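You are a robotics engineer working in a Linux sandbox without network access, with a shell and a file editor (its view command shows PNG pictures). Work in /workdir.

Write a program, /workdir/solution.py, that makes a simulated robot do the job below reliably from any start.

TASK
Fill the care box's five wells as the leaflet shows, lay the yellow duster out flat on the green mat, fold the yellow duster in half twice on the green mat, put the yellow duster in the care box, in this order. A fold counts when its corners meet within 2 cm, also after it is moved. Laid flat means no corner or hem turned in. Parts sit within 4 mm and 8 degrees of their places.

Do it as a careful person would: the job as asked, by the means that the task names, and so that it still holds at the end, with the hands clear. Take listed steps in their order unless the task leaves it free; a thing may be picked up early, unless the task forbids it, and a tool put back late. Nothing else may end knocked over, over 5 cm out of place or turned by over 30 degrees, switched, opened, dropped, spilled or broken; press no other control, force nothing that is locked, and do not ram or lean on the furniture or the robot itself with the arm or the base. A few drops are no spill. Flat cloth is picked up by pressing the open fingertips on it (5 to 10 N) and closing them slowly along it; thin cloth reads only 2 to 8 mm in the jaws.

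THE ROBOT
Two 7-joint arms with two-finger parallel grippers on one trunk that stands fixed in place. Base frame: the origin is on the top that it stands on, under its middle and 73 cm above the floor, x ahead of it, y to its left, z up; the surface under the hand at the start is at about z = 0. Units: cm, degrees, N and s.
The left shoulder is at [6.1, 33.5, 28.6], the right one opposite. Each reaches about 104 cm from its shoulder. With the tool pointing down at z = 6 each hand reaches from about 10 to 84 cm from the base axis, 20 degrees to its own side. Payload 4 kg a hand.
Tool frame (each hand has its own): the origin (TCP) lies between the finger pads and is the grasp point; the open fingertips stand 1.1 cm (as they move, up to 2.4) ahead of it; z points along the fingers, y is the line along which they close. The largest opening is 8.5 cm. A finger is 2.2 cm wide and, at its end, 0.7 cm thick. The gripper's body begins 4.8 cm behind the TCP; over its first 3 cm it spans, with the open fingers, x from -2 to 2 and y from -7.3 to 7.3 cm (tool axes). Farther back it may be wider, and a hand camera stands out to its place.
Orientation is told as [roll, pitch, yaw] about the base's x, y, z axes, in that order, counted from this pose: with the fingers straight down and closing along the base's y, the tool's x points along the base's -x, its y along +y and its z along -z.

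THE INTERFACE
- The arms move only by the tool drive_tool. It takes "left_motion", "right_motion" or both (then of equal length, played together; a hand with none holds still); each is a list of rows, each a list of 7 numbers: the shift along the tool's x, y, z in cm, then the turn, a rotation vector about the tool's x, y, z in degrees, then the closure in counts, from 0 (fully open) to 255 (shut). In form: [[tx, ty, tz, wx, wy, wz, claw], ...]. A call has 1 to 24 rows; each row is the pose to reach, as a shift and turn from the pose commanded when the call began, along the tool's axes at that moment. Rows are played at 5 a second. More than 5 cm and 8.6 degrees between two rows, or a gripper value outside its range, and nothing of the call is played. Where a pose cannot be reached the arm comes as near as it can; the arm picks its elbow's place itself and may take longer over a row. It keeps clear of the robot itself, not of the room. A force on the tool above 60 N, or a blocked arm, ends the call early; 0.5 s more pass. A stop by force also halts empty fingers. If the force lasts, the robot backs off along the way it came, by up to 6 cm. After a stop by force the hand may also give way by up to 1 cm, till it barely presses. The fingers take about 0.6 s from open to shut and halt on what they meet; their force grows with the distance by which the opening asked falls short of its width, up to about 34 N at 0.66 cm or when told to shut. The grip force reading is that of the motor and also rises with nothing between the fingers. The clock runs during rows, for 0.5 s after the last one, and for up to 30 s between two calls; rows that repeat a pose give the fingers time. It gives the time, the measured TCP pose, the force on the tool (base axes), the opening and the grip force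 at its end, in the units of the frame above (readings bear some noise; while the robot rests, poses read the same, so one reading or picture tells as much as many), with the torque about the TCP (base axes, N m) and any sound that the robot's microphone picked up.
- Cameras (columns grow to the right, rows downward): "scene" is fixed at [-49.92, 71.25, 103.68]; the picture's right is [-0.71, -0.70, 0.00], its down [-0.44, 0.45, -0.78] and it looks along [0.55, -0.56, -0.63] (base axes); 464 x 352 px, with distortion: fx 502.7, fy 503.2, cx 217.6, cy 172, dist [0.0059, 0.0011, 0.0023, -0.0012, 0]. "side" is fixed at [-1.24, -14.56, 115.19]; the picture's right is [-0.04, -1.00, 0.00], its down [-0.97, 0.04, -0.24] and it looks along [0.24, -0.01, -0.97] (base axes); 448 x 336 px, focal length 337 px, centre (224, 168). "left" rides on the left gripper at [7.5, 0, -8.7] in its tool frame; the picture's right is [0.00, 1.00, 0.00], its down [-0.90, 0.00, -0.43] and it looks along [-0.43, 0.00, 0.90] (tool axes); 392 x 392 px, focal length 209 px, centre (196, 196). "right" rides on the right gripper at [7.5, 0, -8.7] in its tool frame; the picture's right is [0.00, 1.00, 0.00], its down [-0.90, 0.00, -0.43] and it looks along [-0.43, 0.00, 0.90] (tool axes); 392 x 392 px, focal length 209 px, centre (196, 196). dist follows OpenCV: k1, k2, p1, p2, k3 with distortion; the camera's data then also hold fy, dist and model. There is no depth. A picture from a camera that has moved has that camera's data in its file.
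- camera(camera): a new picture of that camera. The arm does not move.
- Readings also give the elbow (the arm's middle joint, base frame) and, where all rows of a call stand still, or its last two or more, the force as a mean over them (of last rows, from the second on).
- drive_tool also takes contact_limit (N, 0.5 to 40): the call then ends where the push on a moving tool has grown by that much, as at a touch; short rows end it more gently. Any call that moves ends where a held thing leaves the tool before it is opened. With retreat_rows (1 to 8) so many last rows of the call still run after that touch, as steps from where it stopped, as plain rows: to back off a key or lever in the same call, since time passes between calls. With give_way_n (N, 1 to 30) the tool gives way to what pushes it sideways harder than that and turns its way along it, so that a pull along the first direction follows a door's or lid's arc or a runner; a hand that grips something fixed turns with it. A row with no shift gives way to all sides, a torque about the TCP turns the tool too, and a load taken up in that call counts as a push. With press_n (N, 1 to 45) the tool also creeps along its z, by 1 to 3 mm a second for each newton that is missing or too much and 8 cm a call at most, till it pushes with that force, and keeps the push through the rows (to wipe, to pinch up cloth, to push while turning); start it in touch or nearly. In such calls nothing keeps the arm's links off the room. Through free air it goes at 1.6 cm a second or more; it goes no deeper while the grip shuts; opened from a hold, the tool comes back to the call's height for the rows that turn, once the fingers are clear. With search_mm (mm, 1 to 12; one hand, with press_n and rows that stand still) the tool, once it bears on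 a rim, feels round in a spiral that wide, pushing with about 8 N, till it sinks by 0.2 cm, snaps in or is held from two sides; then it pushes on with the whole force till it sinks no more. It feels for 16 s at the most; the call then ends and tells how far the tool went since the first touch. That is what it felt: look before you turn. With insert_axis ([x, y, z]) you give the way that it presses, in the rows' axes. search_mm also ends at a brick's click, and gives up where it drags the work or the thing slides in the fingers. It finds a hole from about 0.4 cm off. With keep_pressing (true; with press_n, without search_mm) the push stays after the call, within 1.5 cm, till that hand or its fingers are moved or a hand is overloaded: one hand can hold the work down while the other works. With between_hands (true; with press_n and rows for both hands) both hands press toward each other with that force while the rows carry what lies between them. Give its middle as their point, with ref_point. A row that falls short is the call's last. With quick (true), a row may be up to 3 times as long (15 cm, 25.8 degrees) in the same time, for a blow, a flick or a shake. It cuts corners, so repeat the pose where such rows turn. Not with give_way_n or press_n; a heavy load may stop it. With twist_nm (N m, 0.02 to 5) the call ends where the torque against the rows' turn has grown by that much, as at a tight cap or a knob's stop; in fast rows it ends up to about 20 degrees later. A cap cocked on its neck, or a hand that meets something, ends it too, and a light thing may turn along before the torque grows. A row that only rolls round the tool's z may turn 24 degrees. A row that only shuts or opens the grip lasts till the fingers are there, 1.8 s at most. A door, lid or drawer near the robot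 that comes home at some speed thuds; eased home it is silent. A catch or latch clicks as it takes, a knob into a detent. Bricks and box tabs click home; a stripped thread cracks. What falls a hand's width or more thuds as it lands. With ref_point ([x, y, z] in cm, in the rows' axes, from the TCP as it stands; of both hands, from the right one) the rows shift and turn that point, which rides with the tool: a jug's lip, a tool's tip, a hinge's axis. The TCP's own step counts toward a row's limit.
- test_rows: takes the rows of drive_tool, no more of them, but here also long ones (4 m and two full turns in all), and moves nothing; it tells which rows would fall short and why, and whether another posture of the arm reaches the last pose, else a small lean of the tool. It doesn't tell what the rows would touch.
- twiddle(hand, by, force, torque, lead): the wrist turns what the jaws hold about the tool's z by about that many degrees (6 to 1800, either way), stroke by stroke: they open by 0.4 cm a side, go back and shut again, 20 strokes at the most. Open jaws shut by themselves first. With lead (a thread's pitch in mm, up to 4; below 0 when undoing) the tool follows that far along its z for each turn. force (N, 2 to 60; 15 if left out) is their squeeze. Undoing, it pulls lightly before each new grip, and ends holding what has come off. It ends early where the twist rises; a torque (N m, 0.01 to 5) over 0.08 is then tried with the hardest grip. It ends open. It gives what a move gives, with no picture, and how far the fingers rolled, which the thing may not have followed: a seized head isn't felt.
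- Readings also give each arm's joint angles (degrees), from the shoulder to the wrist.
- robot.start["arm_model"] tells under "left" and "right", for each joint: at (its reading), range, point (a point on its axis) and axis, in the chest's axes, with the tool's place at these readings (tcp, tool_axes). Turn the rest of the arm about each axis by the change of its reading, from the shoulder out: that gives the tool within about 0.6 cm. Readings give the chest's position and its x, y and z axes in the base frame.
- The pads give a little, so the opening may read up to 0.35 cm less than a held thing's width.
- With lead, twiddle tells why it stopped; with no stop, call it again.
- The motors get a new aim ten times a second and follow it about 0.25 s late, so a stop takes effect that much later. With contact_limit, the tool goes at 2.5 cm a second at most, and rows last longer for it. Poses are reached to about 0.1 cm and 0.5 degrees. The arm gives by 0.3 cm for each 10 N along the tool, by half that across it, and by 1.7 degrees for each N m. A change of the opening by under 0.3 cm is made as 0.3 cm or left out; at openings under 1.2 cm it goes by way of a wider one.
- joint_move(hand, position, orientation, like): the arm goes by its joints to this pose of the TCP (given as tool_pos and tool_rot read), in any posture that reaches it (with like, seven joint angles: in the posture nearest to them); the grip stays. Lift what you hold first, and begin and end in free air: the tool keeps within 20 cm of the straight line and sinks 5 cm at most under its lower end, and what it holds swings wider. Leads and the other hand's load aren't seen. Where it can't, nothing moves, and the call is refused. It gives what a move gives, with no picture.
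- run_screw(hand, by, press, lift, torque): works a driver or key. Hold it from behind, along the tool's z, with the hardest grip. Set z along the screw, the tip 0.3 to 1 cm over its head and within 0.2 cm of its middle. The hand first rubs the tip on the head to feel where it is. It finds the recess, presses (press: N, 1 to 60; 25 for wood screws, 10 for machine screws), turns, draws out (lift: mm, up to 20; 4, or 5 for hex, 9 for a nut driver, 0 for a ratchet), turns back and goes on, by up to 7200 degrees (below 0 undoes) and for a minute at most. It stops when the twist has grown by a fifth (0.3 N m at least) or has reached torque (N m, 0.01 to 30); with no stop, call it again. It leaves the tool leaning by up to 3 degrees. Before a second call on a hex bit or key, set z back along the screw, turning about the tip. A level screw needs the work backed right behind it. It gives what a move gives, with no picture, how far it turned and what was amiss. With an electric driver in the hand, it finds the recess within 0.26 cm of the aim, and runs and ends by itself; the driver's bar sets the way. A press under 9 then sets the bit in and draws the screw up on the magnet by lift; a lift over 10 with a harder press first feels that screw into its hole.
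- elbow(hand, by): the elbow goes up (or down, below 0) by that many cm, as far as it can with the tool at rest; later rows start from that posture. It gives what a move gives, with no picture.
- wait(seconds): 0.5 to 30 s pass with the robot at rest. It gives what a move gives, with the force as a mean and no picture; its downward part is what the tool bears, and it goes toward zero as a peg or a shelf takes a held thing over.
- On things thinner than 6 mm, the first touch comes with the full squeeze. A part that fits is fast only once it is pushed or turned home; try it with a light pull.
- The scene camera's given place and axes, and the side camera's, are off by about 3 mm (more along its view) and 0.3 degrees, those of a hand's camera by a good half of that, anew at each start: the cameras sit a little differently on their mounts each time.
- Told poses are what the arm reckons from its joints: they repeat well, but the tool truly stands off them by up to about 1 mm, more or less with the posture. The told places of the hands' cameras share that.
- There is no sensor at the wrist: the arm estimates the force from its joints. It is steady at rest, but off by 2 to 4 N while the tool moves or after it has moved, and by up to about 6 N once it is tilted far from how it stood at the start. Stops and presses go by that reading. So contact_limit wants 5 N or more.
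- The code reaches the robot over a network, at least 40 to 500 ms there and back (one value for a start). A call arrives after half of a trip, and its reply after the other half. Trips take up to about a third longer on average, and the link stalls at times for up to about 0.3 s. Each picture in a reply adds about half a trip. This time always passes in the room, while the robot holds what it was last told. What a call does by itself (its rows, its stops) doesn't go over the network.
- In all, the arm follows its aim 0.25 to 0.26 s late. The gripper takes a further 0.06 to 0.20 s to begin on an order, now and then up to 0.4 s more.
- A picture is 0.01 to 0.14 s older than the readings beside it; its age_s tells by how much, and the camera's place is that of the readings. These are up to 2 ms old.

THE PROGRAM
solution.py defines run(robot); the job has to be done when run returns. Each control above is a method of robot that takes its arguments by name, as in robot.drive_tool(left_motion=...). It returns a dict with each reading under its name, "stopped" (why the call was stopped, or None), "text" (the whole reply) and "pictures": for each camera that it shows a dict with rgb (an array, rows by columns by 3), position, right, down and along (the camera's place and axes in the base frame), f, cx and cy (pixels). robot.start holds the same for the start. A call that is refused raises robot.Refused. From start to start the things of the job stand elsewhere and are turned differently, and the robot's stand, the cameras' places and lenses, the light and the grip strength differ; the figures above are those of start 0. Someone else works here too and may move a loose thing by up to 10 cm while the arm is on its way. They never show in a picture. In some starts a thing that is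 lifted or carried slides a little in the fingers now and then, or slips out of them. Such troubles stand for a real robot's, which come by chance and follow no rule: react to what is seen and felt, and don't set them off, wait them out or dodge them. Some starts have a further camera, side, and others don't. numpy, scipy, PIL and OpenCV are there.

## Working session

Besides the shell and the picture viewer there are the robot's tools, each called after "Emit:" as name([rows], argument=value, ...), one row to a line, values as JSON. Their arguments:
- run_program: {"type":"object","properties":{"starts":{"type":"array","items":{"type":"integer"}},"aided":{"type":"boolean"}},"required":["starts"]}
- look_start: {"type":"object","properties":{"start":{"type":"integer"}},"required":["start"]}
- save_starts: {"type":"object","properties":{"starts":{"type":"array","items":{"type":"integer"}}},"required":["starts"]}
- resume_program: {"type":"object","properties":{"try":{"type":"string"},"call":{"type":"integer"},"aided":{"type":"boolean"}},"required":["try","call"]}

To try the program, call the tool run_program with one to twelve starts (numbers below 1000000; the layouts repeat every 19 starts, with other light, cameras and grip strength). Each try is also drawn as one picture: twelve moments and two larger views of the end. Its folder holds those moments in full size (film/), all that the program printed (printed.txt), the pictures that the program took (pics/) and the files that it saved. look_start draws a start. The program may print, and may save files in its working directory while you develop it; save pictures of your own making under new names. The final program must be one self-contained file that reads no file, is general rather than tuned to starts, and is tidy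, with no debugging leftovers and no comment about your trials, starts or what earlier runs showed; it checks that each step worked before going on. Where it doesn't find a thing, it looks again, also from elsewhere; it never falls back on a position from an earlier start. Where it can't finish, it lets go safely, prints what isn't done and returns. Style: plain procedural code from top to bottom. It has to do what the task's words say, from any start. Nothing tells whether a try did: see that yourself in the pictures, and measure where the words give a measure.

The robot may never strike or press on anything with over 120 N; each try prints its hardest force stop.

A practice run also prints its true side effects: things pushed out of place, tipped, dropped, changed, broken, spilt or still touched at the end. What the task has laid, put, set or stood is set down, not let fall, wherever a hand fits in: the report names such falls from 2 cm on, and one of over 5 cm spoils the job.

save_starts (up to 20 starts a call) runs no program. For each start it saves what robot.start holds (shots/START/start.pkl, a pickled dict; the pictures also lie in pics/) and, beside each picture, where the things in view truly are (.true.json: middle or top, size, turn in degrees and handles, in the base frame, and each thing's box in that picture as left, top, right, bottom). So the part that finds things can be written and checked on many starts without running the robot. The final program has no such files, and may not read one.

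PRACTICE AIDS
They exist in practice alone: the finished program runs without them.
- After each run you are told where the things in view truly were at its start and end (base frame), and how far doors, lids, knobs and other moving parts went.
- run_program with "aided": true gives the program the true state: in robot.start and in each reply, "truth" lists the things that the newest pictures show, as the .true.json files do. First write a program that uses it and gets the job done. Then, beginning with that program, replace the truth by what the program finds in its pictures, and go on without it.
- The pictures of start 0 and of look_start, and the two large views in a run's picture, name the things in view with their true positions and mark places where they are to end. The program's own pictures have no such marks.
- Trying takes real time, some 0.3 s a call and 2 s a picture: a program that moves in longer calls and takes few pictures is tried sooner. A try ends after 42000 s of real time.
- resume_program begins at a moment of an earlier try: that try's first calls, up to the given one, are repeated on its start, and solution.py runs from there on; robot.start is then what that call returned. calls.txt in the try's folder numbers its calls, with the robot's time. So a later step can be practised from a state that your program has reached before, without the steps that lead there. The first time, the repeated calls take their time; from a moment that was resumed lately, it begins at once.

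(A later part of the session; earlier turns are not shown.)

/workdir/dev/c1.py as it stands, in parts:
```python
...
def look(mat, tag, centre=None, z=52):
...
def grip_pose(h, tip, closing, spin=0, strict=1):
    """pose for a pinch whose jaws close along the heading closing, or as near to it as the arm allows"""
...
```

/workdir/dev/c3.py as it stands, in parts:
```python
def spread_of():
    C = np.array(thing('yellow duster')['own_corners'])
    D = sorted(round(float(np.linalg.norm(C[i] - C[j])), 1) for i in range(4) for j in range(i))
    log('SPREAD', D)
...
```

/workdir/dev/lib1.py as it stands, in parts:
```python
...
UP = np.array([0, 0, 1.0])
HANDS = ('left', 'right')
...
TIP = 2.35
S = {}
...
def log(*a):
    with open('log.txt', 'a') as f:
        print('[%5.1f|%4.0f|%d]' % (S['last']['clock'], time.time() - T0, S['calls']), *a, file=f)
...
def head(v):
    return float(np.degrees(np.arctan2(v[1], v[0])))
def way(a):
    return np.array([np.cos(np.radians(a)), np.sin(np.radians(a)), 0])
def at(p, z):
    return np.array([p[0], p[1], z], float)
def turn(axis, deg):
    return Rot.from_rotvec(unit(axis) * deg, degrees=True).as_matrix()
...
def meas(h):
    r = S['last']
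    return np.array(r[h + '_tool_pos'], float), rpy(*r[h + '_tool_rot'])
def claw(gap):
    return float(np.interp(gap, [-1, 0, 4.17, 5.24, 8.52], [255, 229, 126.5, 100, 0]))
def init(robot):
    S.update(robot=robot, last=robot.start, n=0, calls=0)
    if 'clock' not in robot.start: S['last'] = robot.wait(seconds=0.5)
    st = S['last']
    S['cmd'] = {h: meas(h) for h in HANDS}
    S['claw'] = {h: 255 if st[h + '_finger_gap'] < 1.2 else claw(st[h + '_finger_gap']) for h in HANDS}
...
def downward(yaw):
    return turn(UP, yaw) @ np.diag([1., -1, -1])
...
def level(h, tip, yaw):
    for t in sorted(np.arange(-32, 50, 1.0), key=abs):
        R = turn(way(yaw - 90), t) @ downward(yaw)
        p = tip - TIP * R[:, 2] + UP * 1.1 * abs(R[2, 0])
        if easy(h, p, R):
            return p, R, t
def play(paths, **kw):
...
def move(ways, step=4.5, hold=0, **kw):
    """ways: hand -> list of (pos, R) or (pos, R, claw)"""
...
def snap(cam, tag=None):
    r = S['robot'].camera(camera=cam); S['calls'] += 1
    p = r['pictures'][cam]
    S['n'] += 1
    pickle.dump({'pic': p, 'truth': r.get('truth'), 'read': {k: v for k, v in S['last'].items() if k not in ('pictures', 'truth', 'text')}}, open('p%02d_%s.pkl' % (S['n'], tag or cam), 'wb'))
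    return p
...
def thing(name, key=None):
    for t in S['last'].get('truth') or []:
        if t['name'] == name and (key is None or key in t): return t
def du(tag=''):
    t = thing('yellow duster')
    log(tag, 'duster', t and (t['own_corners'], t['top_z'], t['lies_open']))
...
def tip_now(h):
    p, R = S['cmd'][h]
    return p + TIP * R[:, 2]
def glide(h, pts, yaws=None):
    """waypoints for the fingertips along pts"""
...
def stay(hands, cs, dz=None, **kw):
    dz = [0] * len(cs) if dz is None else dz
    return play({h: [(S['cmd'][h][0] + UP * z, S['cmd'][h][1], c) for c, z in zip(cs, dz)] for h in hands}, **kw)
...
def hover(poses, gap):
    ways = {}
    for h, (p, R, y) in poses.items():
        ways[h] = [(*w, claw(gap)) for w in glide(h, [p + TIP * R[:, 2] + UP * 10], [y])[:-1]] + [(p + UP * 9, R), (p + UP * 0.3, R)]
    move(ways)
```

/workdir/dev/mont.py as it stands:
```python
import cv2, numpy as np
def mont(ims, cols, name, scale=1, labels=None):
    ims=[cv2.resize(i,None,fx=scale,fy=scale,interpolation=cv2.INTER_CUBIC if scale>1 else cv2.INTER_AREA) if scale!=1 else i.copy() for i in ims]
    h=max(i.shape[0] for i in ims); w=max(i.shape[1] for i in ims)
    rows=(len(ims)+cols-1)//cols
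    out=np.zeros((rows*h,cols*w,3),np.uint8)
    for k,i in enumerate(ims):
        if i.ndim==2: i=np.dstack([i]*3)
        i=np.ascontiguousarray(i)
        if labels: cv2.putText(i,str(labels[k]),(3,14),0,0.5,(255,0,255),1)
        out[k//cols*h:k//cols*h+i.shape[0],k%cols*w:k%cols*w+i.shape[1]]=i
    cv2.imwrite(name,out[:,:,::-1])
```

View /workdir/v/a.png

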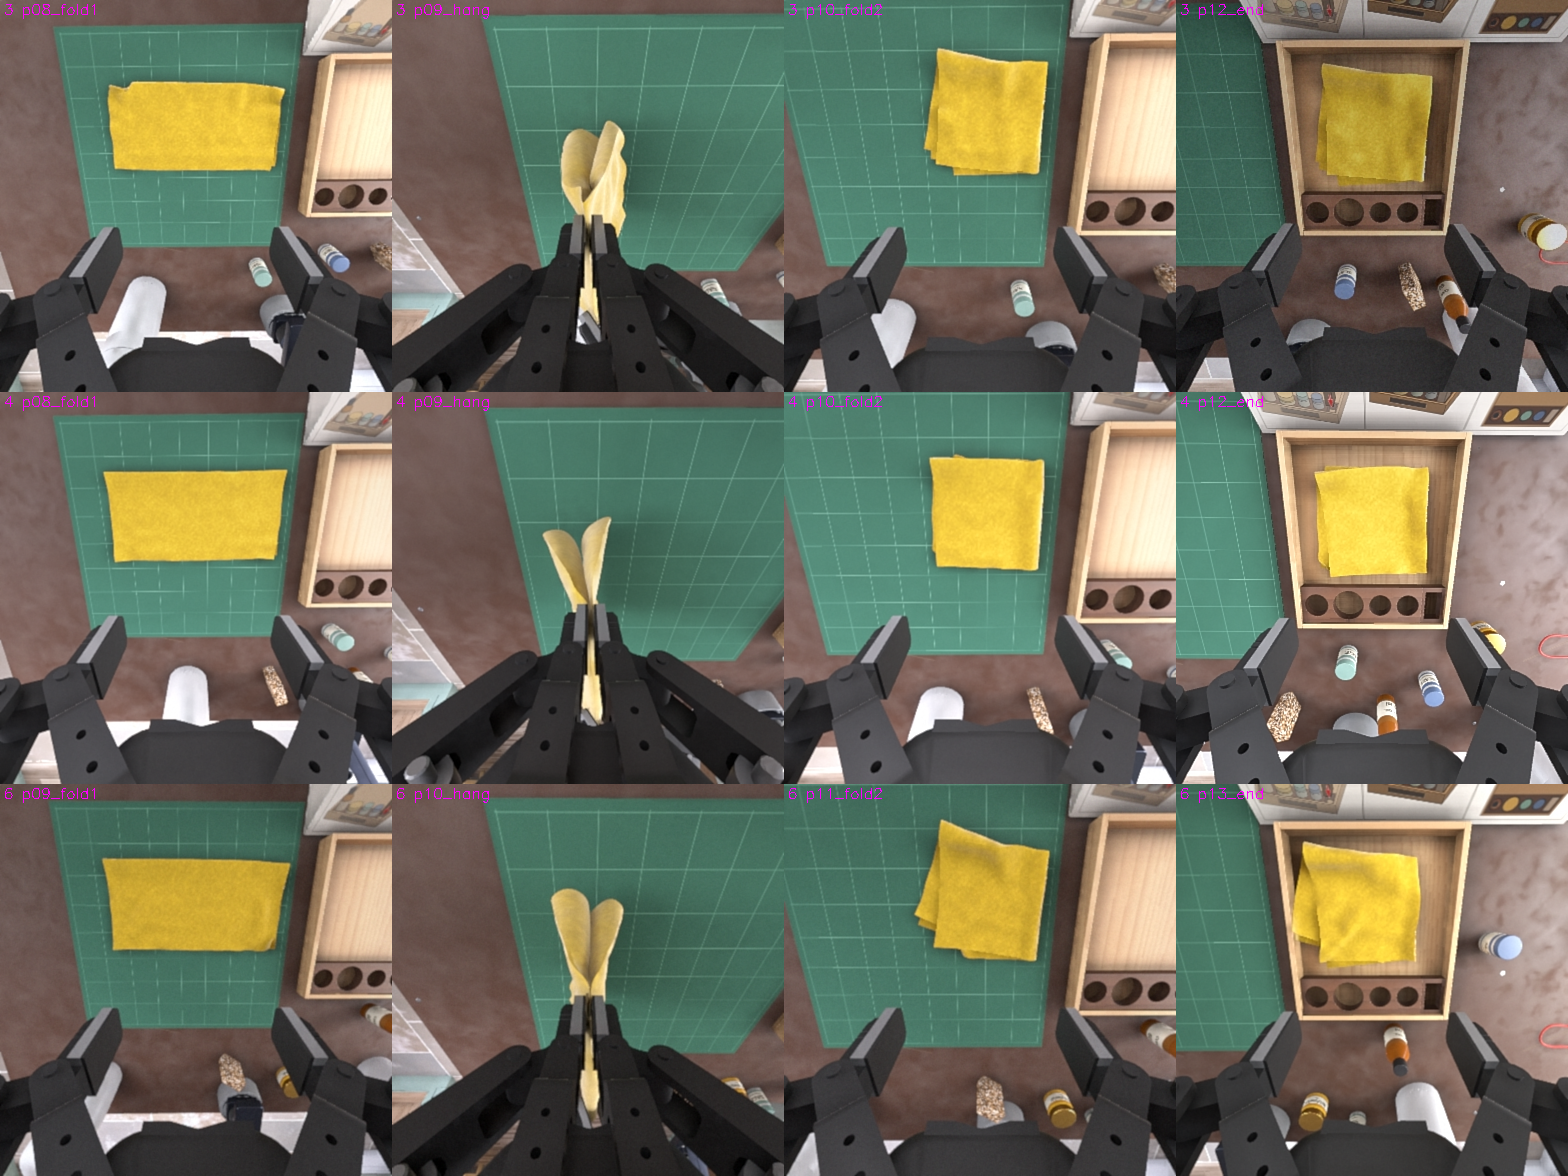

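```bash
cd /workdir; ls runs/0*/p*ridge* runs/0*/p*curt* runs/0*/p*nip* 2>/dev/null | head -40; cat dev/c2.py; python3 - <<'E'
import pickle,glob,sys,cv2,numpy as np
sys.path.insert(0,'dev')
from mont import *
F=sorted(glob.glob('runs/012*/p*ridge*'))[:4]+sorted(glob.glob('runs/008*/p*ridge*'))[:4]
mont([pickle.load(open(f,'rb'))['pic']['rgb'] for f in F],4,'v/a.png',scale=1,labels=[f[5:] for f in F])
E
```

```text
runs/007_start7/p05_curt.pkl
runs/008_start7/p02_curt.pkl
runs/008_start7/p04_curt.pkl
runs/008_start7/p06_ridge.pkl
runs/008_start7/p09_ridge.pkl
runs/008_start7/p13_ridge.pkl
runs/010_start7/p01_ridge.pkl
runs/010_start7/p05_ridge.pkl
runs/011_start7/p01_ridge.pkl
runs/011_start7/p06_ridge.pkl
runs/012_start17/p11_ridge.pkl
runs/012_start3/p11_ridge.pkl
runs/012_start4/p11_ridge.pkl
runs/012_start6/p12_ridge.pkl
def nip(specs, force, rows=6):
    """specs: hand -> (centre, closing heading, yaw, gap, shift, roll, tilt)"""
    ways = {}
    for h, (p, cl, yaw, gap, shift, roll, tilt) in specs.items():
        R = turn(way(cl + 90), roll) @ turn(way(yaw - 90), tilt) @ downward(yaw)
        q = p - TIP * R[:, 2] + UP * ((gap / 2 + .35) * abs(np.sin(np.radians(roll))) + 1.1 * abs(np.sin(np.radians(tilt))))
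        ways[h] = [(*w, claw(gap)) for w in glide(h, [p + UP * 12 - 8 * at(R[:, 2], 0)], [yaw])[:-1]] + [(q + UP * 9 - 4 * at(R[:, 2], 0), R), (q + UP * 0.3, R)]
    move(ways)
    fs = [0] * 4 + list(np.linspace(0, 1, rows + 1)[1:]) + [1.2] * 2
    paths = {h: [(S['cmd'][h][0] + way(cl) * shift * min(f, 1) * gap / 2, S['cmd'][h][1], claw(gap * (1 - f)) if f < 1 else 255) for f in fs] for h, (p, cl, yaw, gap, shift, roll, tilt) in specs.items()}
    play(paths, press_n=force); shows(specs, 'pinch'); du()
    stay(specs, [255] * 5, [0.3, 0.7, 1.3, 2.5, 2.5]); shows(specs, 'lifted'); du()
def spread_of():
    C = np.array(thing('yellow duster')['own_corners'])
    log('SPREAD %.1f' % max(np.linalg.norm(a - b) for a in C for b in C))
def stow2(c, mat):
    m, a, lx, ly = square(c); log('square', m, a, lx, ly)
    box = mat + [4.6, -37, 0]
    travel({'left': lean('left', at(mat + [0, 15, 0], 30), 0)})
    nip({'right': (at(m - (ly / 2 - 1.6) * way(a + 90), .6), a + 90, a, 4.6, 1, -7, 0)}, 14)
    m0 = note(['right']); snap('right', 'ridge')
    swing([(at(m0 + [0, -2, 0], 6), 0, 0), (at(box + [0, 10, 0], 8), -a, 0), (at(box, 7), -a, 0), (at(box + [0, -4, 0], 4), -a, 0), (at(box + [0, -5.5, 0], 2.4), -a, 0)], step=2.5); du('inbox'); snap('right', 'inbox')
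    release(['right'], 5)
    travel({'right': eye_pose('right', box, 35)}); snap('right', 'end'); du('end'); spread_of()
```

View /workdir/v/a.png

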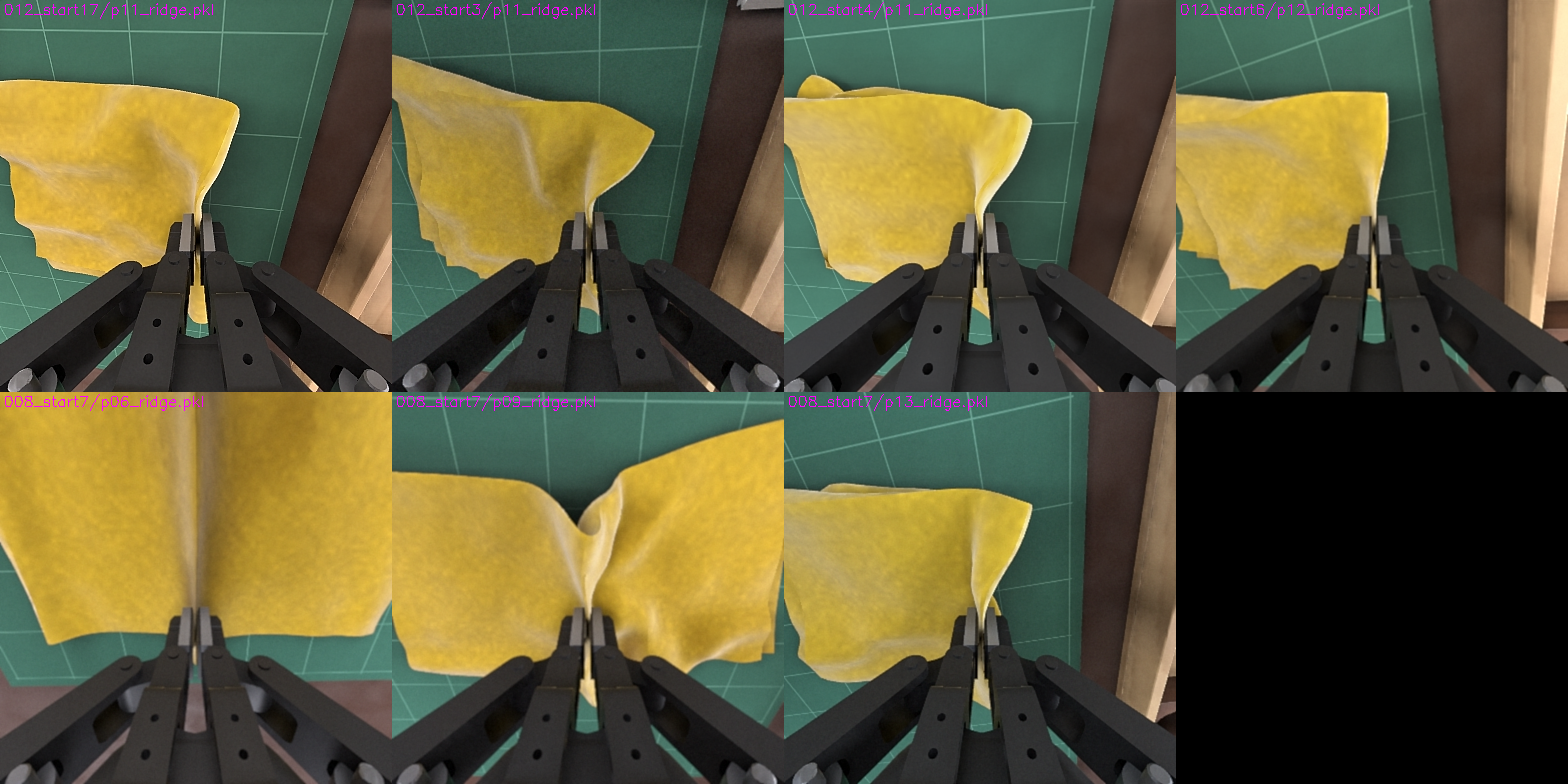

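```bash
cd /workdir; sed -n 50,70p runs/008_start7/calls.txt | cut -c1-120; grep -E "duster|square" runs/008_start7/log.txt | cut -c1-170 | head -20; cat dev/mock.py; head -5 runs/012_start3/calls.txt | cut -c1-150; sed -n 58,66p runs/012_start3/calls.txt | cut -c1-100
```

```text
50 156.1 s drive_tool
51 156.2 s camera
52 159.7 s drive_tool
53 160.7 s drive_tool
54 162.8 s drive_tool
55 164.2 s drive_tool
56 167.4 s drive_tool
57 167.4 s camera
58 170.9 s drive_tool
59 175.0 s drive_tool
60 176.6 s drive_tool
61 176.7 s camera
62 179.1 s drive_tool
63 179.1 s camera
64 181.8 s drive_tool
65 183.9 s drive_tool
66 187.3 s drive_tool
67 187.4 s camera
68 189.6 s drive_tool
69 197.6 s drive_tool
70 199.7 s drive_tool
[115.8|  27|3] a duster ([[49.4, -0.8, 1.3], [31.7, -2.0, 0.3], [32.7, 29.2, 0.3], [49.6, 27.6, 0.6]], 2.3, 0.76)
[132.8| 219|7] curtain duster ([[66.7, -1.7, 4.8], [64.8, -3.1, 29.9], [64.8, 28.1, 29.3], [66.1, 27.5, 6.7]], 33.4, 0.12)
[136.6| 269|9] laid duster ([[53.4, -2.8, 0.3], [25.2, -2.1, 0.3], [27.0, 27.5, 0.3], [51.6, 28.6, 0.3]], 2.6, 0.85)
[142.3| 302|12] spread0 duster ([[53.4, -2.8, 0.3], [24.9, -1.7, 0.3], [26.6, 27.7, 0.3], [51.6, 28.6, 0.3]], 2.8, 0.87)
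[156.1| 433|16] curtain duster ([[20.4, -3.4, 30.5], [19.5, -1.9, 5.1], [20.1, 29.0, 5.6], [20.0, 28.5, 30.3]], 33.4, 0.09)
[159.7| 474|18] laid duster ([[55.9, -3.2, 0.3], [27.9, -2.0, 1.1], [28.5, 29.2, 0.3], [53.3, 28.3, 0.3]], 3.0, 0.86)
[167.4| 521|23] spread1 duster ([[59.0, -2.9, 0.3], [27.9, -2.0, 1.1], [28.5, 29.2, 0.3], [52.8, 28.0, 0.3]], 2.3, 0.92)
[167.4| 521|23] square [43.3 13.   0. ] -1.2376861572265625 31.57376658755486 31.77476132316479
[176.6| 583|26] ridge duster ([[56.8, -3.2, 0.3], [29.6, -2.0, 1.0], [30.0, 29.2, 0.3], [52.2, 27.9, 0.3]], 3.8, 0.83)
[179.1| 613|28] hang duster ([[26.9, -4.5, 2.5], [26.4, -3.7, 2.8], [27.0, 27.3, 3.0], [27.2, 27.0, 2.7]], 18.4, 0.07)
[181.8| 648|30] laid duster ([[35.7, -4.7, 0.7], [35.6, -3.9, 1.4], [35.4, 27.2, 0.3], [35.7, 26.9, 0.3]], 2.4, 0.49)
[187.3| 676|33] fold1 duster ([[35.7, -4.7, 0.7], [35.6, -3.9, 1.4], [35.4, 27.2, 0.3], [35.7, 26.9, 0.3]], 1.6, 0.53)
[187.3| 676|33] square [43.1 11.2  0. ] 0.3951278328895569 16.077636024248676 32.47873180299974
[199.7| 829|36] ridge duster ([[39.0, -3.5, 0.8], [38.9, -2.0, 1.4], [36.4, 25.4, 0.3], [36.5, 25.7, 0.3]], 6.0, 0.43)
[201.8| 862|38] hang duster ([[43.9, 18.8, 0.3], [40.6, 16.3, 4.9], [39.0, 24.6, 2.1], [41.9, 23.3, 0.3]], 19.8, 0.11)
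[204.5| 909|41] laid duster ([[44.1, 13.8, 0.6], [44.6, 4.0, 0.3], [39.0, 14.4, 0.3], [41.1, 14.8, 0.3]], 4.8, 0.25)
[208.4| 945|44] fold2 duster ([[44.3, 14.3, 0.3], [44.5, 4.3, 0.3], [39.1, 15.4, 0.6], [41.2, 15.1, 0.3]], 3.3, 0.27)
[208.4| 945|44] square [45.   6.3  0. ] -9.989822387695312 16.167877930809695 17.641212423897162
[224.4|1183|48] ridge duster ([[43.8, 13.3, 0.4], [44.2, 3.5, 0.3], [38.8, 13.6, 0.3], [40.7, 14.4, 0.3]], 5.3, 0.25)
[228.8|1260|50] inbox duster ([[37.9, -15.7, 0.9], [37.8, -18.2, 0.9], [35.3, -18.1, 0.9], [37.2, -15.9, 0.9]], 5.0, 0.25)
"""kinematic stand-in: follows rows exactly, draws a fixed polygon as the duster"""
import sys, os, pickle, json, runpy, numpy as np, cv2
from scipy.spatial.transform import Rotation as Rot
R0=np.diag([-1.,1,-1])
class Refused(Exception): pass
class Mock:
    Refused=Refused
    def __init__(s,n):
        s.start=pickle.load(open(f'/workdir/shots/{n}/start.pkl','rb'))
        T={}
        for c in s.start['pictures']:
            for t in json.load(open(f'/workdir/shots/{n}/pics/000_{c}.true.json'))['things']: T[t['name']+str('top' in t)]=t
        s.truth=s.start['truth']=list(T.values()); s.T=T
        s.pose={h:(np.array(s.start[h+'_tool_pos']),Rot.from_euler('xyz',s.start[h+'_tool_rot'],degrees=True).as_matrix()@R0) for h in('left','right')}
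        s.t=0; s.gap={'left':8.5,'right':8.5}; s.npic=0
    def reply(s):
        r=dict(s.start,clock=s.t,pictures={},stopped=None)
        for h,(p,R) in s.pose.items():
            r[h+'_tool_pos']=p.round(2).tolist(); r[h+'_tool_rot']=Rot.from_matrix(R@R0).as_euler('xyz',degrees=True).tolist(); r[h+'_finger_gap']=s.gap[h]
        return r
    def drive_tool(s,left_motion=None,right_motion=None,**kw):
        for h,m in(('left',left_motion),('right',right_motion)):
            if m is None: continue
            m=np.array(m); assert 1<=len(m)<=24 and m[:,6].min()>=0 and m[:,6].max()<=255
            p,R=s.pose[h]; prev=np.zeros(7); k=3 if kw.get('quick') else 1
            for row in m:
                assert np.linalg.norm(row[:3]-prev[:3])<=5*k,(h,row,prev)
                assert np.degrees((Rot.from_rotvec(prev[3:6],degrees=True).inv()*Rot.from_rotvec(row[3:6],degrees=True)).magnitude())<=8.6*k,(h,row,prev)
                prev=row
                RR=R@Rot.from_rotvec(row[3:6],degrees=True).as_matrix(); pp=p+R@row[:3]
                d=np.linalg.norm(pp-30.95*RR[:,2]-[6,33 if h=='left' else -33,28.6])
                if not 25.5<d<72.5: print('reach',h,pp.round(1),round(d,1),'t',s.t)
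            s.pose[h]=(pp,RR); s.gap[h]=max(0.3,8.5*(1-row[6]/229)); n=len(m)
        s.t+=n*.2+.9
        return s.reply()
    def joint_move(s,hand,position,orientation,like=None):
        s.pose[hand]=(np.array(position),Rot.from_euler('xyz',orientation,degrees=True).as_matrix()@R0); s.t+=8
        return s.reply()
    def wait(s,seconds): s.t+=seconds; return s.reply()
    def camera(s,camera):
        s.t+=.5; s.npic+=1
        if camera not in s.pose: return dict(pictures={camera:s.start['pictures'][camera]},truth=s.truth)
        p,R=s.pose[camera]
        pic=dict(position=p+R@[7.5,0,-8.7],right=R[:,1],down=R@[-.903,0,-.429],along=R@[-.429,0,.903],f=209.4,cx=196.,cy=196.)
        im=np.zeros((392,392,3),np.uint8); im[:]=(110,85,80)
        m=np.array(s.T['green matTrue']['top'])
        def draw(P,col):
            d=P-pic['position']; z=d@pic['along']
            uv=np.stack([196+209.4*(d@pic['right'])/z,196+209.4*(d@pic['down'])/z],1)-.5
            if z.min()>1: cv2.fillPoly(im,[(uv*16).astype(np.int32)],col,cv2.LINE_AA,4)
        sq=np.array([[1,1,0],[1,-1,0],[-1,-1,0],[-1,1,0.]])
        draw(m+21*sq,(70,125,100)); draw(m+s.shape(s)(sq) if hasattr(s,'shape') else m+15.6*sq@Rot.from_euler('z',.1).as_matrix(),(215,175,40))
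        pic['rgb']=im
        return dict(pictures={camera:pic},truth=s.truth,stopped=None)
if __name__=='__main__':
    os.makedirs('/tmp/mock',exist_ok=True); os.chdir('/tmp/mock')
    for n in map(int,sys.argv[1:]):
        if os.path.exists('log.txt'): os.remove('log.txt')
        r=Mock(n); runpy.run_path('/workdir/solution.py')['run'](r); print(n,'done',r.t)
        os.system('grep -E "NO |SHORT" log.txt')
1 8.0 s joint_move
2 19.1 s joint_move
3 20.3 s drive_tool
4 20.4 s camera
5 23.0 s drive_tool
58 183.6 s drive_tool
59 186.4 s drive_tool
60 186.5 s camera
61 190.7 s drive_tool
62 198.3 s drive_tool
63 199.3 s drive_tool
64 201.0 s drive_tool
65 203.1 s drive_tool
66 205.9 s drive_tool
```

```bash
cd /workdir; cat > dev/c4.py <<'E'
def corners():
    return np.array(thing('yellow duster')['own_corners'], float)
def rel(h, inward, tag):
    p, R = meas(h); tip = p + TIP * R[:, 2]
    C = corners(); out = []
    for k, c in enumerate(C):
        d = c - tip
        if np.linalg.norm(d) < 9: out.append((k, round(float(d @ way(inward)), 1), round(float(d @ way(inward + 90)), 1), round(float(d[2]), 1)))
    log(tag, h, 'tip', tip, 'gap', S['last'][h + '_finger_gap'], 'gf', S['last'][h + '_grip_force'], 'Fz', S['last'][h + '_wrist_force'][2], 'corner(in,side,up)', out)
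def nip(specs, force, rows=6):
    """specs: hand -> (point on the hem, inward heading, depth, clearance, roll, shift)"""
    ways = {}
    for h, (p, inward, depth, clear, roll, shift) in specs.items():
        gap = depth + clear
        tip = at(p + way(inward) * (depth - gap / 2), 0.35)
        q, R, yaw = grip_pose(h, tip, inward, 0, 10)
        M = turn(way(inward + 90), roll); tip = q + TIP * R[:, 2] + UP * (gap / 2 + .35) * abs(np.sin(np.radians(roll)))
        R = M.T @ R
        q = tip - TIP * R[:, 2]
        ways[h] = [(*w, claw(gap)) for w in glide(h, [tip + UP * 10], [yaw])[:-1]] + [(q + UP * 7, R), (q + UP * 0.3, R)]
    move(ways, hold=1)
    for h, s in specs.items(): rel(h, s[1], 'hover')
    fs = [0] * 3 + list(np.linspace(0, 1, rows + 1)[1:]) + [1.2]
    paths = {h: [(S['cmd'][h][0] + way(inward) * shift * min(f, 1) * (depth + clear) / 2, S['cmd'][h][1], claw((depth + clear) * (1 - f)) if f < 1 else 255) for f in fs] for h, (p, inward, depth, clear, roll, shift) in specs.items()}
    play(paths, press_n=force)
    for h, s in specs.items(): rel(h, s[1], 'pinch')
    play({h: [(meas(h)[0] + UP * 0.2, S['cmd'][h][1], 255)] * 2 for h in specs})
    stay(specs, [255] * 3, [0.5, 1.5, 3])
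    for h, s in specs.items(): rel(h, s[1], 'lifted'); snap(h, 'nip')
def drop(specs):
    stay(specs, [255] * 2, [-1.5, -2.6])
    stay(specs, [claw(3)] * 3 + [claw(3)] * 2, [0, 0, 1, 4, 8]); du('dropped')
E
cat > dev/e11.py <<'E'
def run(robot):
    init(robot)
    C = corners(); du('start')
    if thing('yellow duster')['lies_open'] > 0.8:
        near = sorted(C[np.argsort(C[:, 0])[:2]], key=lambda c: -c[1]); far = sorted(C[np.argsort(C[:, 0])[2:]], key=lambda c: -c[1])
        Y = way(90)
        for cs, inward, a, b in ((far, 180, (2.4, 1.0, 4, 1), (1.4, 1.0, 4, 1)), (near, 0, (3.4, 0.8, 4, 1), (2.0, 0.8, 10, 1))):
            specs = {'left': (cs[0] - 1.3 * Y, inward, *a), 'right': (cs[1] + 1.3 * Y, inward, *b)}
            log('TEST', a, b); nip(specs, 7); drop(specs)
    else:
        l = C[np.argsort(C[:, 1])[2:]]; r = C[np.argsort(C[:, 1])[:2]]
        X = way(0)
        specs = {'left': (np.array([l[:, 0].max() + 1.3, l[:, 1].max(), 0]), -90, 2.4, 1.0, 4, 1), 'right': (np.array([r[:, 0].max() + 1.3, r[:, 1].min(), 0]), 90, 3.4, 1.0, 4, 1)}
        nip(specs, 10); drop(specs)
E
cat dev/lib1.py dev/c1.py dev/c3.py dev/c4.py dev/e11.py > solution.py; python3 dev/mock.py 3; python3 - <<'E'
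import numpy as np
from scipy.spatial.transform import Rotation as Rot
# check roll sign: inward=+x, outer finger at -x should be lower
M=Rot.from_rotvec(np.array([0,1,0])*4,degrees=True).as_matrix()
print(M.T@np.array([-1,0,0]))
E
```

```text
3 done 16.900000000000002
[-0.99756405  0.         -0.06975647]
```

Emit:
resume_program(try="runs/012_start3", call=60, aided=true)

```text
start 3: the program ran to its end; ended at 212 s after 16 calls; force stops 0; side effects: none; picture: runs/013_start3/film.png
truly, at the start (base frame, cm): oak oil bottle middle [14.6, -27.8, 5.3], turned -8.0 degrees; beeswax jar middle [27.3, -42.5, 2.4], turned 67.0 degrees; green touch-up pot middle [13.8, 6.9, 2.8], turned -33.0 degrees; blue touch-up pot middle [17.2, -8.5, 2.8], turned 113.0 degrees; cork block middle [16.9, -20.5, 3.5], turned -62.0 degrees; yellow duster middle [32.2, 60.8, 1.7], its own corners [[40.7, 66.2, 0.1], [33.2, 57.6, 0.2], [18.7, 56.3, 0.1], [33.5, 67.2, -4.9]], 30% lying open; green mat top [39.5, 23.5, 0.2], turned -90.0 degrees; care box top [44.1, -13.5, 0.8], turned -90.0 degrees; care box middle [41.0, -13.5, 1.8], turned -90.0 degrees; care leaflet middle [65.4, -19.0, 13.3], turned -90.0 degrees
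truly, at the end (base frame, cm): oak oil bottle middle [14.6, -27.8, 5.3], turned -8.0 degrees; beeswax jar middle [27.3, -42.5, 2.4], turned 67.0 degrees; green touch-up pot middle [13.8, 6.9, 2.8], turned -33.0 degrees; blue touch-up pot middle [17.2, -8.5, 2.8], turned 113.0 degrees; cork block middle [16.9, -20.5, 3.5], turned -62.0 degrees; yellow duster middle [37.7, 22.5, 0.5], its own corners [[25.0, 39.1, 0.8], [21.4, 8.7, 0.3], [52.1, 6.1, 0.3], [53.5, 37.0, 0.3]], 95% lying open; green mat top [39.5, 23.5, 0.2], turned -90.0 degrees; care box top [44.1, -13.5, 0.8], turned -90.0 degrees; care box middle [41.0, -13.5, 1.8], turned -90.0 degrees
```

Emit:
resume_program(try="runs/012_start3", call=69, aided=true)

```text
start 3: the program ran to its end; ended at 228 s after 8 calls; force stops 0; side effects: none; picture: runs/014_start3/film.png
truly, at the start (base frame, cm): oak oil bottle middle [14.6, -27.8, 5.3], turned -8.0 degrees; beeswax jar middle [27.3, -42.5, 2.4], turned 67.0 degrees; green touch-up pot middle [13.8, 6.9, 2.8], turned -33.0 degrees; blue touch-up pot middle [17.2, -8.5, 2.8], turned 113.0 degrees; cork block middle [16.9, -20.5, 3.5], turned -62.0 degrees; yellow duster middle [32.2, 60.8, 1.7], its own corners [[40.7, 66.2, 0.1], [33.2, 57.6, 0.2], [18.7, 56.3, 0.1], [33.5, 67.2, -4.9]], 30% lying open; green mat top [39.5, 23.5, 0.2], turned -90.0 degrees; care box top [44.1, -13.5, 0.8], turned -90.0 degrees; care box middle [41.0, -13.5, 1.8], turned -90.0 degrees; care leaflet middle [65.4, -19.0, 13.3], turned -90.0 degrees
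truly, at the end (base frame, cm): oak oil bottle middle [14.6, -27.8, 5.3], turned -8.0 degrees; beeswax jar middle [27.3, -42.5, 2.4], turned 67.0 degrees; green touch-up pot middle [13.8, 6.9, 2.8], turned -33.0 degrees; blue touch-up pot middle [17.2, -8.5, 2.8], turned 113.0 degrees; cork block middle [16.9, -20.5, 3.5], turned -62.0 degrees; yellow duster middle [43.4, 20.8, 0.6], its own corners [[37.8, 35.1, 1.9], [35.6, 6.0, 1.7], [36.8, 5.9, 2.0], [36.6, 36.1, 0.3]], 48% lying open; green mat top [39.5, 23.5, 0.2], turned -90.0 degrees; care box top [44.1, -13.5, 0.8], turned -90.0 degrees; care box middle [41.0, -13.5, 1.8], turned -90.0 degrees; care leaflet middle [65.4, -19.0, 13.3], turned -90.0 degrees
```

```bash
cd /workdir; ls -lt --time-style=full-iso runs | head -4; for d in runs/013* runs/014*; do echo $d; cut -c1-220 $d/log.txt; done
```

```text
total 168
drwxr-xr-x 4 agent agent 4096 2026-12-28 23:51:31.393900037 +0000 014_start3
drwxr-xr-x 4 agent agent 4096 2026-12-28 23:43:40.101880159 +0000 013_start3
drwxr-xr-x 4 agent agent 4096 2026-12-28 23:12:22.553800967 +0000 012_start6
runs/013_start3
[186.5|1231|0] start duster ([[22.9, 38.7, 0.8], [21.8, 7.8, 0.3], [53.0, 6.3, 0.4], [53.3, 37.9, 0.3]], 1.5, 0.97)
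[186.5|1231|0] TEST (2.4, 1.0, 4, 1) (1.4, 1.0, 4, 1)
[186.5|1231|0] grip pose left [52.6 36.6  0.3] yaw 90 tilt 0 dev 0
[186.5|1231|0] grip pose right [52.8  7.6  0.3] yaw 90 tilt 0 dev 0
[190.7|1242|1] hover left tip [52.7 36.6  0.7] gap 3.7 gf 0.1 Fz 1.7 corner(in,side,up) [(3, -0.6, -1.3, -0.4)]
[190.7|1242|1] hover right tip [52.6  7.8  0.7] gap 2.84 gf 0.1 Fz 0.0 corner(in,side,up) [(2, -0.4, 1.5, -0.4)]
[193.3|1258|2] pinch left tip [51.  36.6  0.4] gap 0.0 gf 35.6 Fz 7.6 corner(in,side,up) [(3, -0.2, -1.2, -0.2)]
[193.3|1258|2] pinch right tip [51.6  7.8  0.3] gap 0.2 gf 3.9 Fz 7.7 corner(in,side,up) [(2, -0.0, 1.3, 0.1)]
[195.6|1275|4] lifted left tip [51.  36.6  3.6] gap 0.0 gf 35.9 Fz 1.2 corner(in,side,up) [(3, -2.4, -0.5, -3.3)]
[195.6|1276|5] lifted right tip [51.4  7.7  3.4] gap 0.17 gf 43.3 Fz -0.9 corner(in,side,up) [(2, -0.0, 1.3, 0.0)]
[199.6|1296|8] dropped duster ([[22.8, 38.5, 0.9], [21.8, 7.6, 0.3], [52.1, 6.1, 0.3], [53.5, 37.0, 0.3]], 1.3, 0.96)
[199.6|1296|8] TEST (3.4, 0.8, 4, 1) (2.0, 0.8, 10, 1)
[199.6|1296|8] grip pose left [24.2 37.4  0.3] yaw 90 tilt -31 dev 0
[199.6|1296|8] grip pose right [22.4  9.1  0.3] yaw 90 tilt 0 dev 0
[203.6|1309|9] hover left tip [24.  37.3  1.5] gap 4.29 gf 0.0 Fz 1.7 corner(in,side,up) [(0, -1.2, 1.2, -0.6)]
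[203.6|1309|9] hover right tip [22.2  8.8  0.9] gap 3.04 gf 0.0 Fz 0.7 corner(in,side,up) [(1, -0.4, -1.2, -0.6)]
[206.7|1348|10] pinch left tip [26.2 36.9  0.9] gap 0.2 gf 43.8 Fz 6.6 corner(in,side,up) [(0, 0.0, 1.4, -0.5)]
[206.7|1348|10] pinch right tip [23.7  8.9  0.3] gap 0.03 gf 0.0 Fz 3.9 corner(in,side,up) [(1, 0.1, -1.2, -0.0)]
[208.9|1380|12] lifted left tip [26.2 37.   4.2] gap 0.2 gf 44.5 Fz 0.3 corner(in,side,up) [(0, 0.0, 1.4, -0.5)]
[208.9|1382|13] lifted right tip [23.6  8.8  3.6] gap 0.07 gf 0.0 Fz -1.0 corner(in,side,up) [(1, -2.2, -0.1, -3.3)]
[212.2|1413|16] dropped duster ([[25.0, 39.1, 0.8], [21.4, 8.7, 0.3], [52.1, 6.1, 0.3], [53.5, 37.0, 0.3]], 2.2, 0.95)
runs/014_start3
[212.3| 236|0] start duster ([[36.6, 36.7, 1.1], [35.8, 6.0, 0.7], [36.7, 5.2, 0.8], [36.9, 36.3, 0.3]], 2.4, 0.49)
[212.3| 236|0] grip pose left [38.2 36.   0.3] yaw -0 tilt 0 dev 0
[212.3| 236|0] grip pose right [38.   6.4  0.3] yaw 0 tilt 0 dev 0
[215.1| 249|1] hover left tip [38.  36.   0.7] gap 3.7 gf 0.1 Fz 0.9 corner(in,side,up) [(0, -0.7, -1.3, 0.4), (3, -0.3, -1.1, -0.4)]
[215.1| 249|1] hover right tip [38.   6.4  0.9] gap 4.52 gf 0.1 Fz 0.9 corner(in,side,up) [(1, -0.4, 2.3, -0.2), (2, -1.2, 1.4, -0.1)]
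[217.7| 285|2] pinch left tip [38.  34.3  0.5] gap 0.2 gf 44.0 Fz 9.4 corner(in,side,up) [(0, -0.0, -0.1, 1.6), (3, -0.9, -0.9, -0.2)]
[217.7| 285|2] pinch right tip [38.2  8.8  0.4] gap 0.43 gf 7.7 Fz 10.8 corner(in,side,up) [(1, -0.2, 1.4, 2.7), (2, -0.3, 0.6, 1.3)]
[220.0| 320|4] lifted left tip [37.9 34.2  3.7] gap 0.2 gf 44.1 Fz 1.6 corner(in,side,up) [(0, -0.1, -0.0, 1.6), (3, -1.8, -0.9, -3.4)]
[220.0| 322|5] lifted right tip [38.   8.7  3.4] gap 0.36 gf 3.9 Fz 0.2 corner(in,side,up) [(1, -0.1, 1.4, 2.7), (2, -0.2, 0.6, 1.3)]
[227.8| 412|8] dropped duster ([[37.8, 35.1, 1.9], [35.6, 6.0, 1.7], [36.8, 5.9, 2.0], [36.6, 36.1, 0.3]], 2.9, 0.48)
```

```bash
cd /workdir; python3 - <<'E'
import pickle,glob,sys,cv2,numpy as np
sys.path.insert(0,'dev')
from mont import *
F=sorted(glob.glob('runs/013*/p*nip*'))+sorted(glob.glob('runs/014*/p*nip*'))
mont([pickle.load(open(f,'rb'))['pic']['rgb'][90:330,76:316] for f in F],3,'v/a.png',scale=1.8,labels=[f[5:] for f in F])
E
```

```text
(no output)
```

View /workdir/v/a.png

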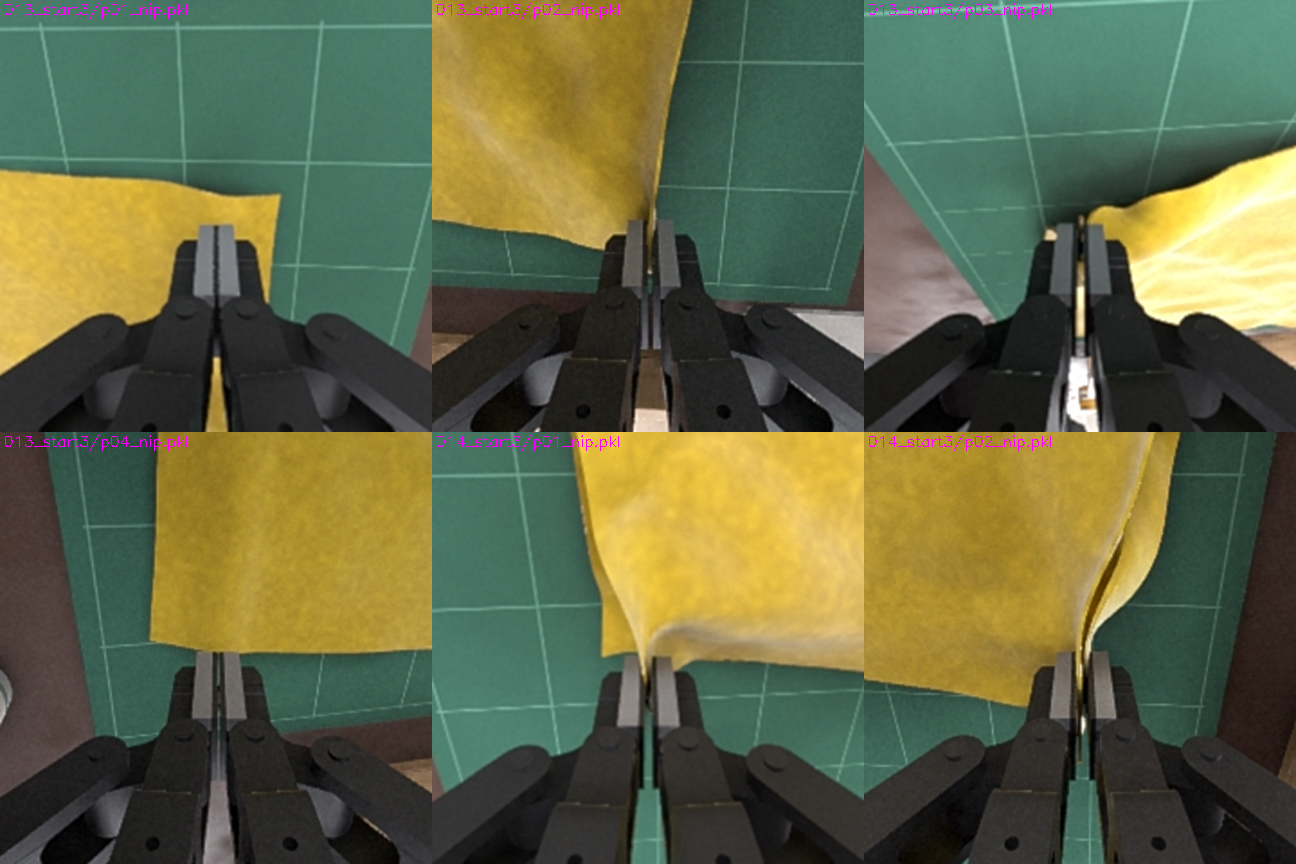

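```bash
cd /workdir; cat >> dev/c4.py <<'E'
def pair_pose(h, tip, a, roll, tilts={'left': -12, 'right': 20}):
    tilt = tilts[h]
    R = turn(way(a), roll) @ turn(way(a - 90), tilt) @ downward(a)
    return tip - TIP * R[:, 2] + UP * 1.1 * abs(np.sin(np.radians(tilt))), R
ARC = ((.04, 2.8), (.15, 5.5), (.35, 9.3), (.52, 10.3), (.70, 8.8), (.87, 5.0), (1, 1.4))
def squeeze(hands, gap, force, shift):
    fs = [0] * 3 + list(np.linspace(0, 1, 7)[1:]) + [1.2]
    play({h: [(S['cmd'][h][0] + shift * min(f, 1) * gap / 2, S['cmd'][h][1], claw(gap * (1 - f)) if f < 1 else 255) for f in fs] for h in hands}, press_n=force)
    for h in hands: rel(h, head(shift), 'pinch')
    play({h: [(meas(h)[0] + UP * 0.2, S['cmd'][h][1], 255)] * 2 for h in hands})
def let_go(hands, u, sweep):
    play({h: [(S['cmd'][h][0], S['cmd'][h][1], claw(g)) for g in (1, 2.5, 4, 6, 6)] for h in hands}); du('opened')
    play({h: [(S['cmd'][h][0] + u * f + UP * z, S['cmd'][h][1], claw(6)) for f, z in sweep] for h in hands}); du('gone')
def carry1(gap, force, reach, zend, sweep):
    C = corners(); o = np.argsort(C[:, 0])
    near = sorted(C[o[:2]], key=lambda c: -c[1]); far = sorted(C[o[2:]], key=lambda c: -c[1])
    u = way(0); side = {'left': -way(90), 'right': way(90)}
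    poses = {h: grip_pose(h, at(c + 1.5 * side[h] + u * (gap / 2 + .1), .3), 0, 0, 10) for h, c in zip(HANDS, near)}
    hover(poses, gap); squeeze(HANDS, gap, force, u); du('pinched')
    ways = {}
    for h, c in zip(HANDS, far):
        p0 = at(tip_now(h), 0); p1 = at(c + 1.5 * side[h] - u * reach, 0)
        ways[h] = [level(h, at(p0 + f * (p1 - p0), max(z, zend) if f > .5 else z), poses[h][2])[:2] for f, z in ARC]
    move({h: w[:4] for h, w in ways.items()}, step=2.5); du('top'); snap('scene')
    move({h: w[4:] for h, w in ways.items()}, step=2.5); du('over')
    for h in HANDS: rel(h, 0, 'over')
    snap('left', 'over')
    let_go(HANDS, u, sweep)
def carry2(gap, force, reach, zend, roll, sweep):
    C = corners(); o = np.argsort(C[:, 1]); u = way(-90)
    src = C[o[2:]]; dst = C[o[:2]].mean(0)
    x0 = src[:, 0].max(); y0 = src[:, 1].min()
    offs = {'left': 12.3, 'right': 1.6}
    ways = {}
    for h in HANDS:
        p, R = pair_pose(h, np.array([x0 + offs[h], y0 - gap / 2 - .1, .9]), 0, 0)
        ways[h] = [(*w, claw(gap)) for w in glide(h, [p + UP * 10 - 14 * at(R[:, 2], 0) - ([0, 12, 0] if h == 'right' else 0 * UP)], [0])[:-1]] + [(p + UP * 6 - 4 * at(R[:, 2], 0), R), (p, R)]
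    move(ways); squeeze(HANDS, gap, force, u); du('pinched')
    d = at(dst - src.mean(0), 0)
    ways = {}
    for h in HANDS:
        p0 = at(tip_now(h), 0); p1 = np.array([p0[0] + d[0], dst[1] + reach, 0])
        ways[h] = [pair_pose(h, at(p0 + f * (p1 - p0), max(z + .3, zend) if f > .5 else z), 0, roll * f) for f, z in ARC]
    move({h: w[:4] for h, w in ways.items()}, step=2.5); du('top'); snap('scene')
    for h in HANDS: rel(h, -90, 'top')
    move({h: w[4:] for h, w in ways.items()}, step=2.5); du('over')
    for h in HANDS: rel(h, -90, 'over')
    snap('left', 'over'); snap('right', 'over')
    let_go(HANDS, u, sweep)
E
cat > dev/e12.py <<'E'
def run(robot):
    init(robot)
    mat = np.array([39.5, 23.5, 0]); du('start')
    if thing('yellow duster')['lies_open'] > 0.8:
        carry1(4.0, 7, 3.5, 1.6, ((0, 2), (0, 5), (0, 9)))
        look(mat, 'fold1', mat + [6, 0, 0], z=35)
    else:
        carry2(4.4, 16, 3.7, 2.2, 20, ((0, 2), (0, 5), (0, 9)))
        look(mat, 'fold2', mat + [4, -9, 0], z=30)
    spread_of()
E
cat dev/lib1.py dev/c1.py dev/c3.py dev/c4.py dev/e12.py > solution.py; python3 - <<'E'
import numpy as np
from scipy.spatial.transform import Rotation as Rot
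print(Rot.from_rotvec([20,0,0],degrees=True).apply([0,0,-1]))
E
python3 dev/mock.py 3
```

```text
[ 0.          0.34202014 -0.93969262]
reach right [38.8 40.9 17.8] 74.5 t 0
reach right [39.  45.  16.3] 78.5 t 0
reach right [39.2 49.1 14.9] 82.7 t 0
reach right [39.5 53.2 13.4] 87.3 t 0
reach right [39.7 57.3 11.9] 92.1 t 0
reach right [40.  61.5 10.4] 97.1 t 0
reach right [40.5 63.9  7.8] 100.2 t 5.700000000000001
reach right [41.5 63.9  3.5] 100.1 t 5.700000000000001
reach right [41.5 63.9  3.5] 100.1 t 7.000000000000001
reach right [41.5 63.9  3.5] 100.1 t 7.000000000000001
reach right [41.5 63.9  3.5] 100.1 t 7.000000000000001
reach right [41.5 63.5  3.5] 99.8 t 7.000000000000001
reach right [41.5 63.2  3.5] 99.4 t 7.000000000000001
reach right [41.5 62.8  3.5] 99.1 t 7.000000000000001
reach right [41.5 62.4  3.5] 98.7 t 7.000000000000001
reach right [41.5 62.1  3.5] 98.4 t 7.000000000000001
reach right [41.5 61.7  3.5] 98.0 t 7.000000000000001
reach right [41.5 61.7  3.5] 98.0 t 7.000000000000001
reach right [41.3 61.7  4.1] 98.0 t 9.9
reach right [41.3 61.7  4.1] 98.0 t 9.9
reach right [40.7 61.6  6.3] 97.3 t 11.200000000000001
reach right [39.7 61.4  8.4] 96.2 t 11.200000000000001
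reach right [38.6 61.3 10.4] 95.0 t 11.200000000000001
reach right [37.4 61.1 12.3] 93.7 t 11.200000000000001
reach right [35.5 60.8 13.6] 91.5 t 11.200000000000001
reach right [33.9 60.5 12.4] 89.3 t 13.600000000000001
reach right [32.8 60.3 10.7] 87.8 t 13.600000000000001
reach right [31.9 60.2  8.8] 86.5 t 13.600000000000001
reach right [31. 60.  7.] 85.3 t 13.600000000000001
reach right [30.2 59.9  5.1] 84.1 t 13.600000000000001
reach right [30.2 59.9  5.1] 84.1 t 16.5
reach right [30.2 59.9  5.1] 84.1 t 16.5
reach right [30.2 59.9  5.1] 84.1 t 16.5
reach right [30.2 59.9  5.1] 84.1 t 16.5
reach right [30.2 59.9  5.1] 84.1 t 16.5
reach right [30.2 59.9  7.1] 84.3 t 18.4
reach right [30.2 59.9 10.1] 84.5 t 18.4
reach right [30.2 59.9 14.1] 85.0 t 18.4
reach right [30.3 59.6 14.5] 81.1 t 19.9
reach right [30.3 59.4 14.9] 77.4 t 19.9
reach right [30.4 59.1 15.3] 73.9 t 19.9
3 done 41.7
```

Emit:
resume_program(try="runs/012_start3", call=60, aided=true)

```text
start 3: the program ran to its end; ended at 209 s after 11 calls; force stops 0; side effects: none; picture: runs/015_start3/film.png
truly, at the start (base frame, cm): oak oil bottle middle [14.6, -27.8, 5.3], turned -8.0 degrees; beeswax jar middle [27.3, -42.5, 2.4], turned 67.0 degrees; green touch-up pot middle [13.8, 6.9, 2.8], turned -33.0 degrees; blue touch-up pot middle [17.2, -8.5, 2.8], turned 113.0 degrees; cork block middle [16.9, -20.5, 3.5], turned -62.0 degrees; yellow duster middle [32.2, 60.8, 1.7], its own corners [[40.7, 66.2, 0.1], [33.2, 57.6, 0.2], [18.7, 56.3, 0.1], [33.5, 67.2, -4.9]], 30% lying open; green mat top [39.5, 23.5, 0.2], turned -90.0 degrees; care box top [44.1, -13.5, 0.8], turned -90.0 degrees; care box middle [41.0, -13.5, 1.8], turned -90.0 degrees; care leaflet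 middle [65.4, -19.0, 13.3], turned -90.0 degrees
truly, at the end (base frame, cm): oak oil bottle middle [14.6, -27.8, 5.3], turned -8.0 degrees; beeswax jar middle [27.3, -42.5, 2.4], turned 67.0 degrees; green touch-up pot middle [13.8, 6.9, 2.8], turned -33.0 degrees; blue touch-up pot middle [17.2, -8.5, 2.8], turned 113.0 degrees; cork block middle [16.9, -20.5, 3.5], turned -62.0 degrees; yellow duster middle [46.7, 22.0, 0.6], its own corners [[49.6, 37.9, 1.8], [50.6, 7.1, 1.1], [53.9, 6.5, 0.3], [53.9, 37.2, 0.4]], 46% lying open; green mat top [39.5, 23.5, 0.2], turned -90.0 degrees; care box top [44.1, -13.5, 0.8], turned -90.0 degrees; care box middle [41.0, -13.5, 1.8], turned -90.0 degrees; care leaflet middle [65.4, -19.0, 13.3], turned -90.0 degrees; red supply lead middle [21.5, -51.9, 0.3]
```

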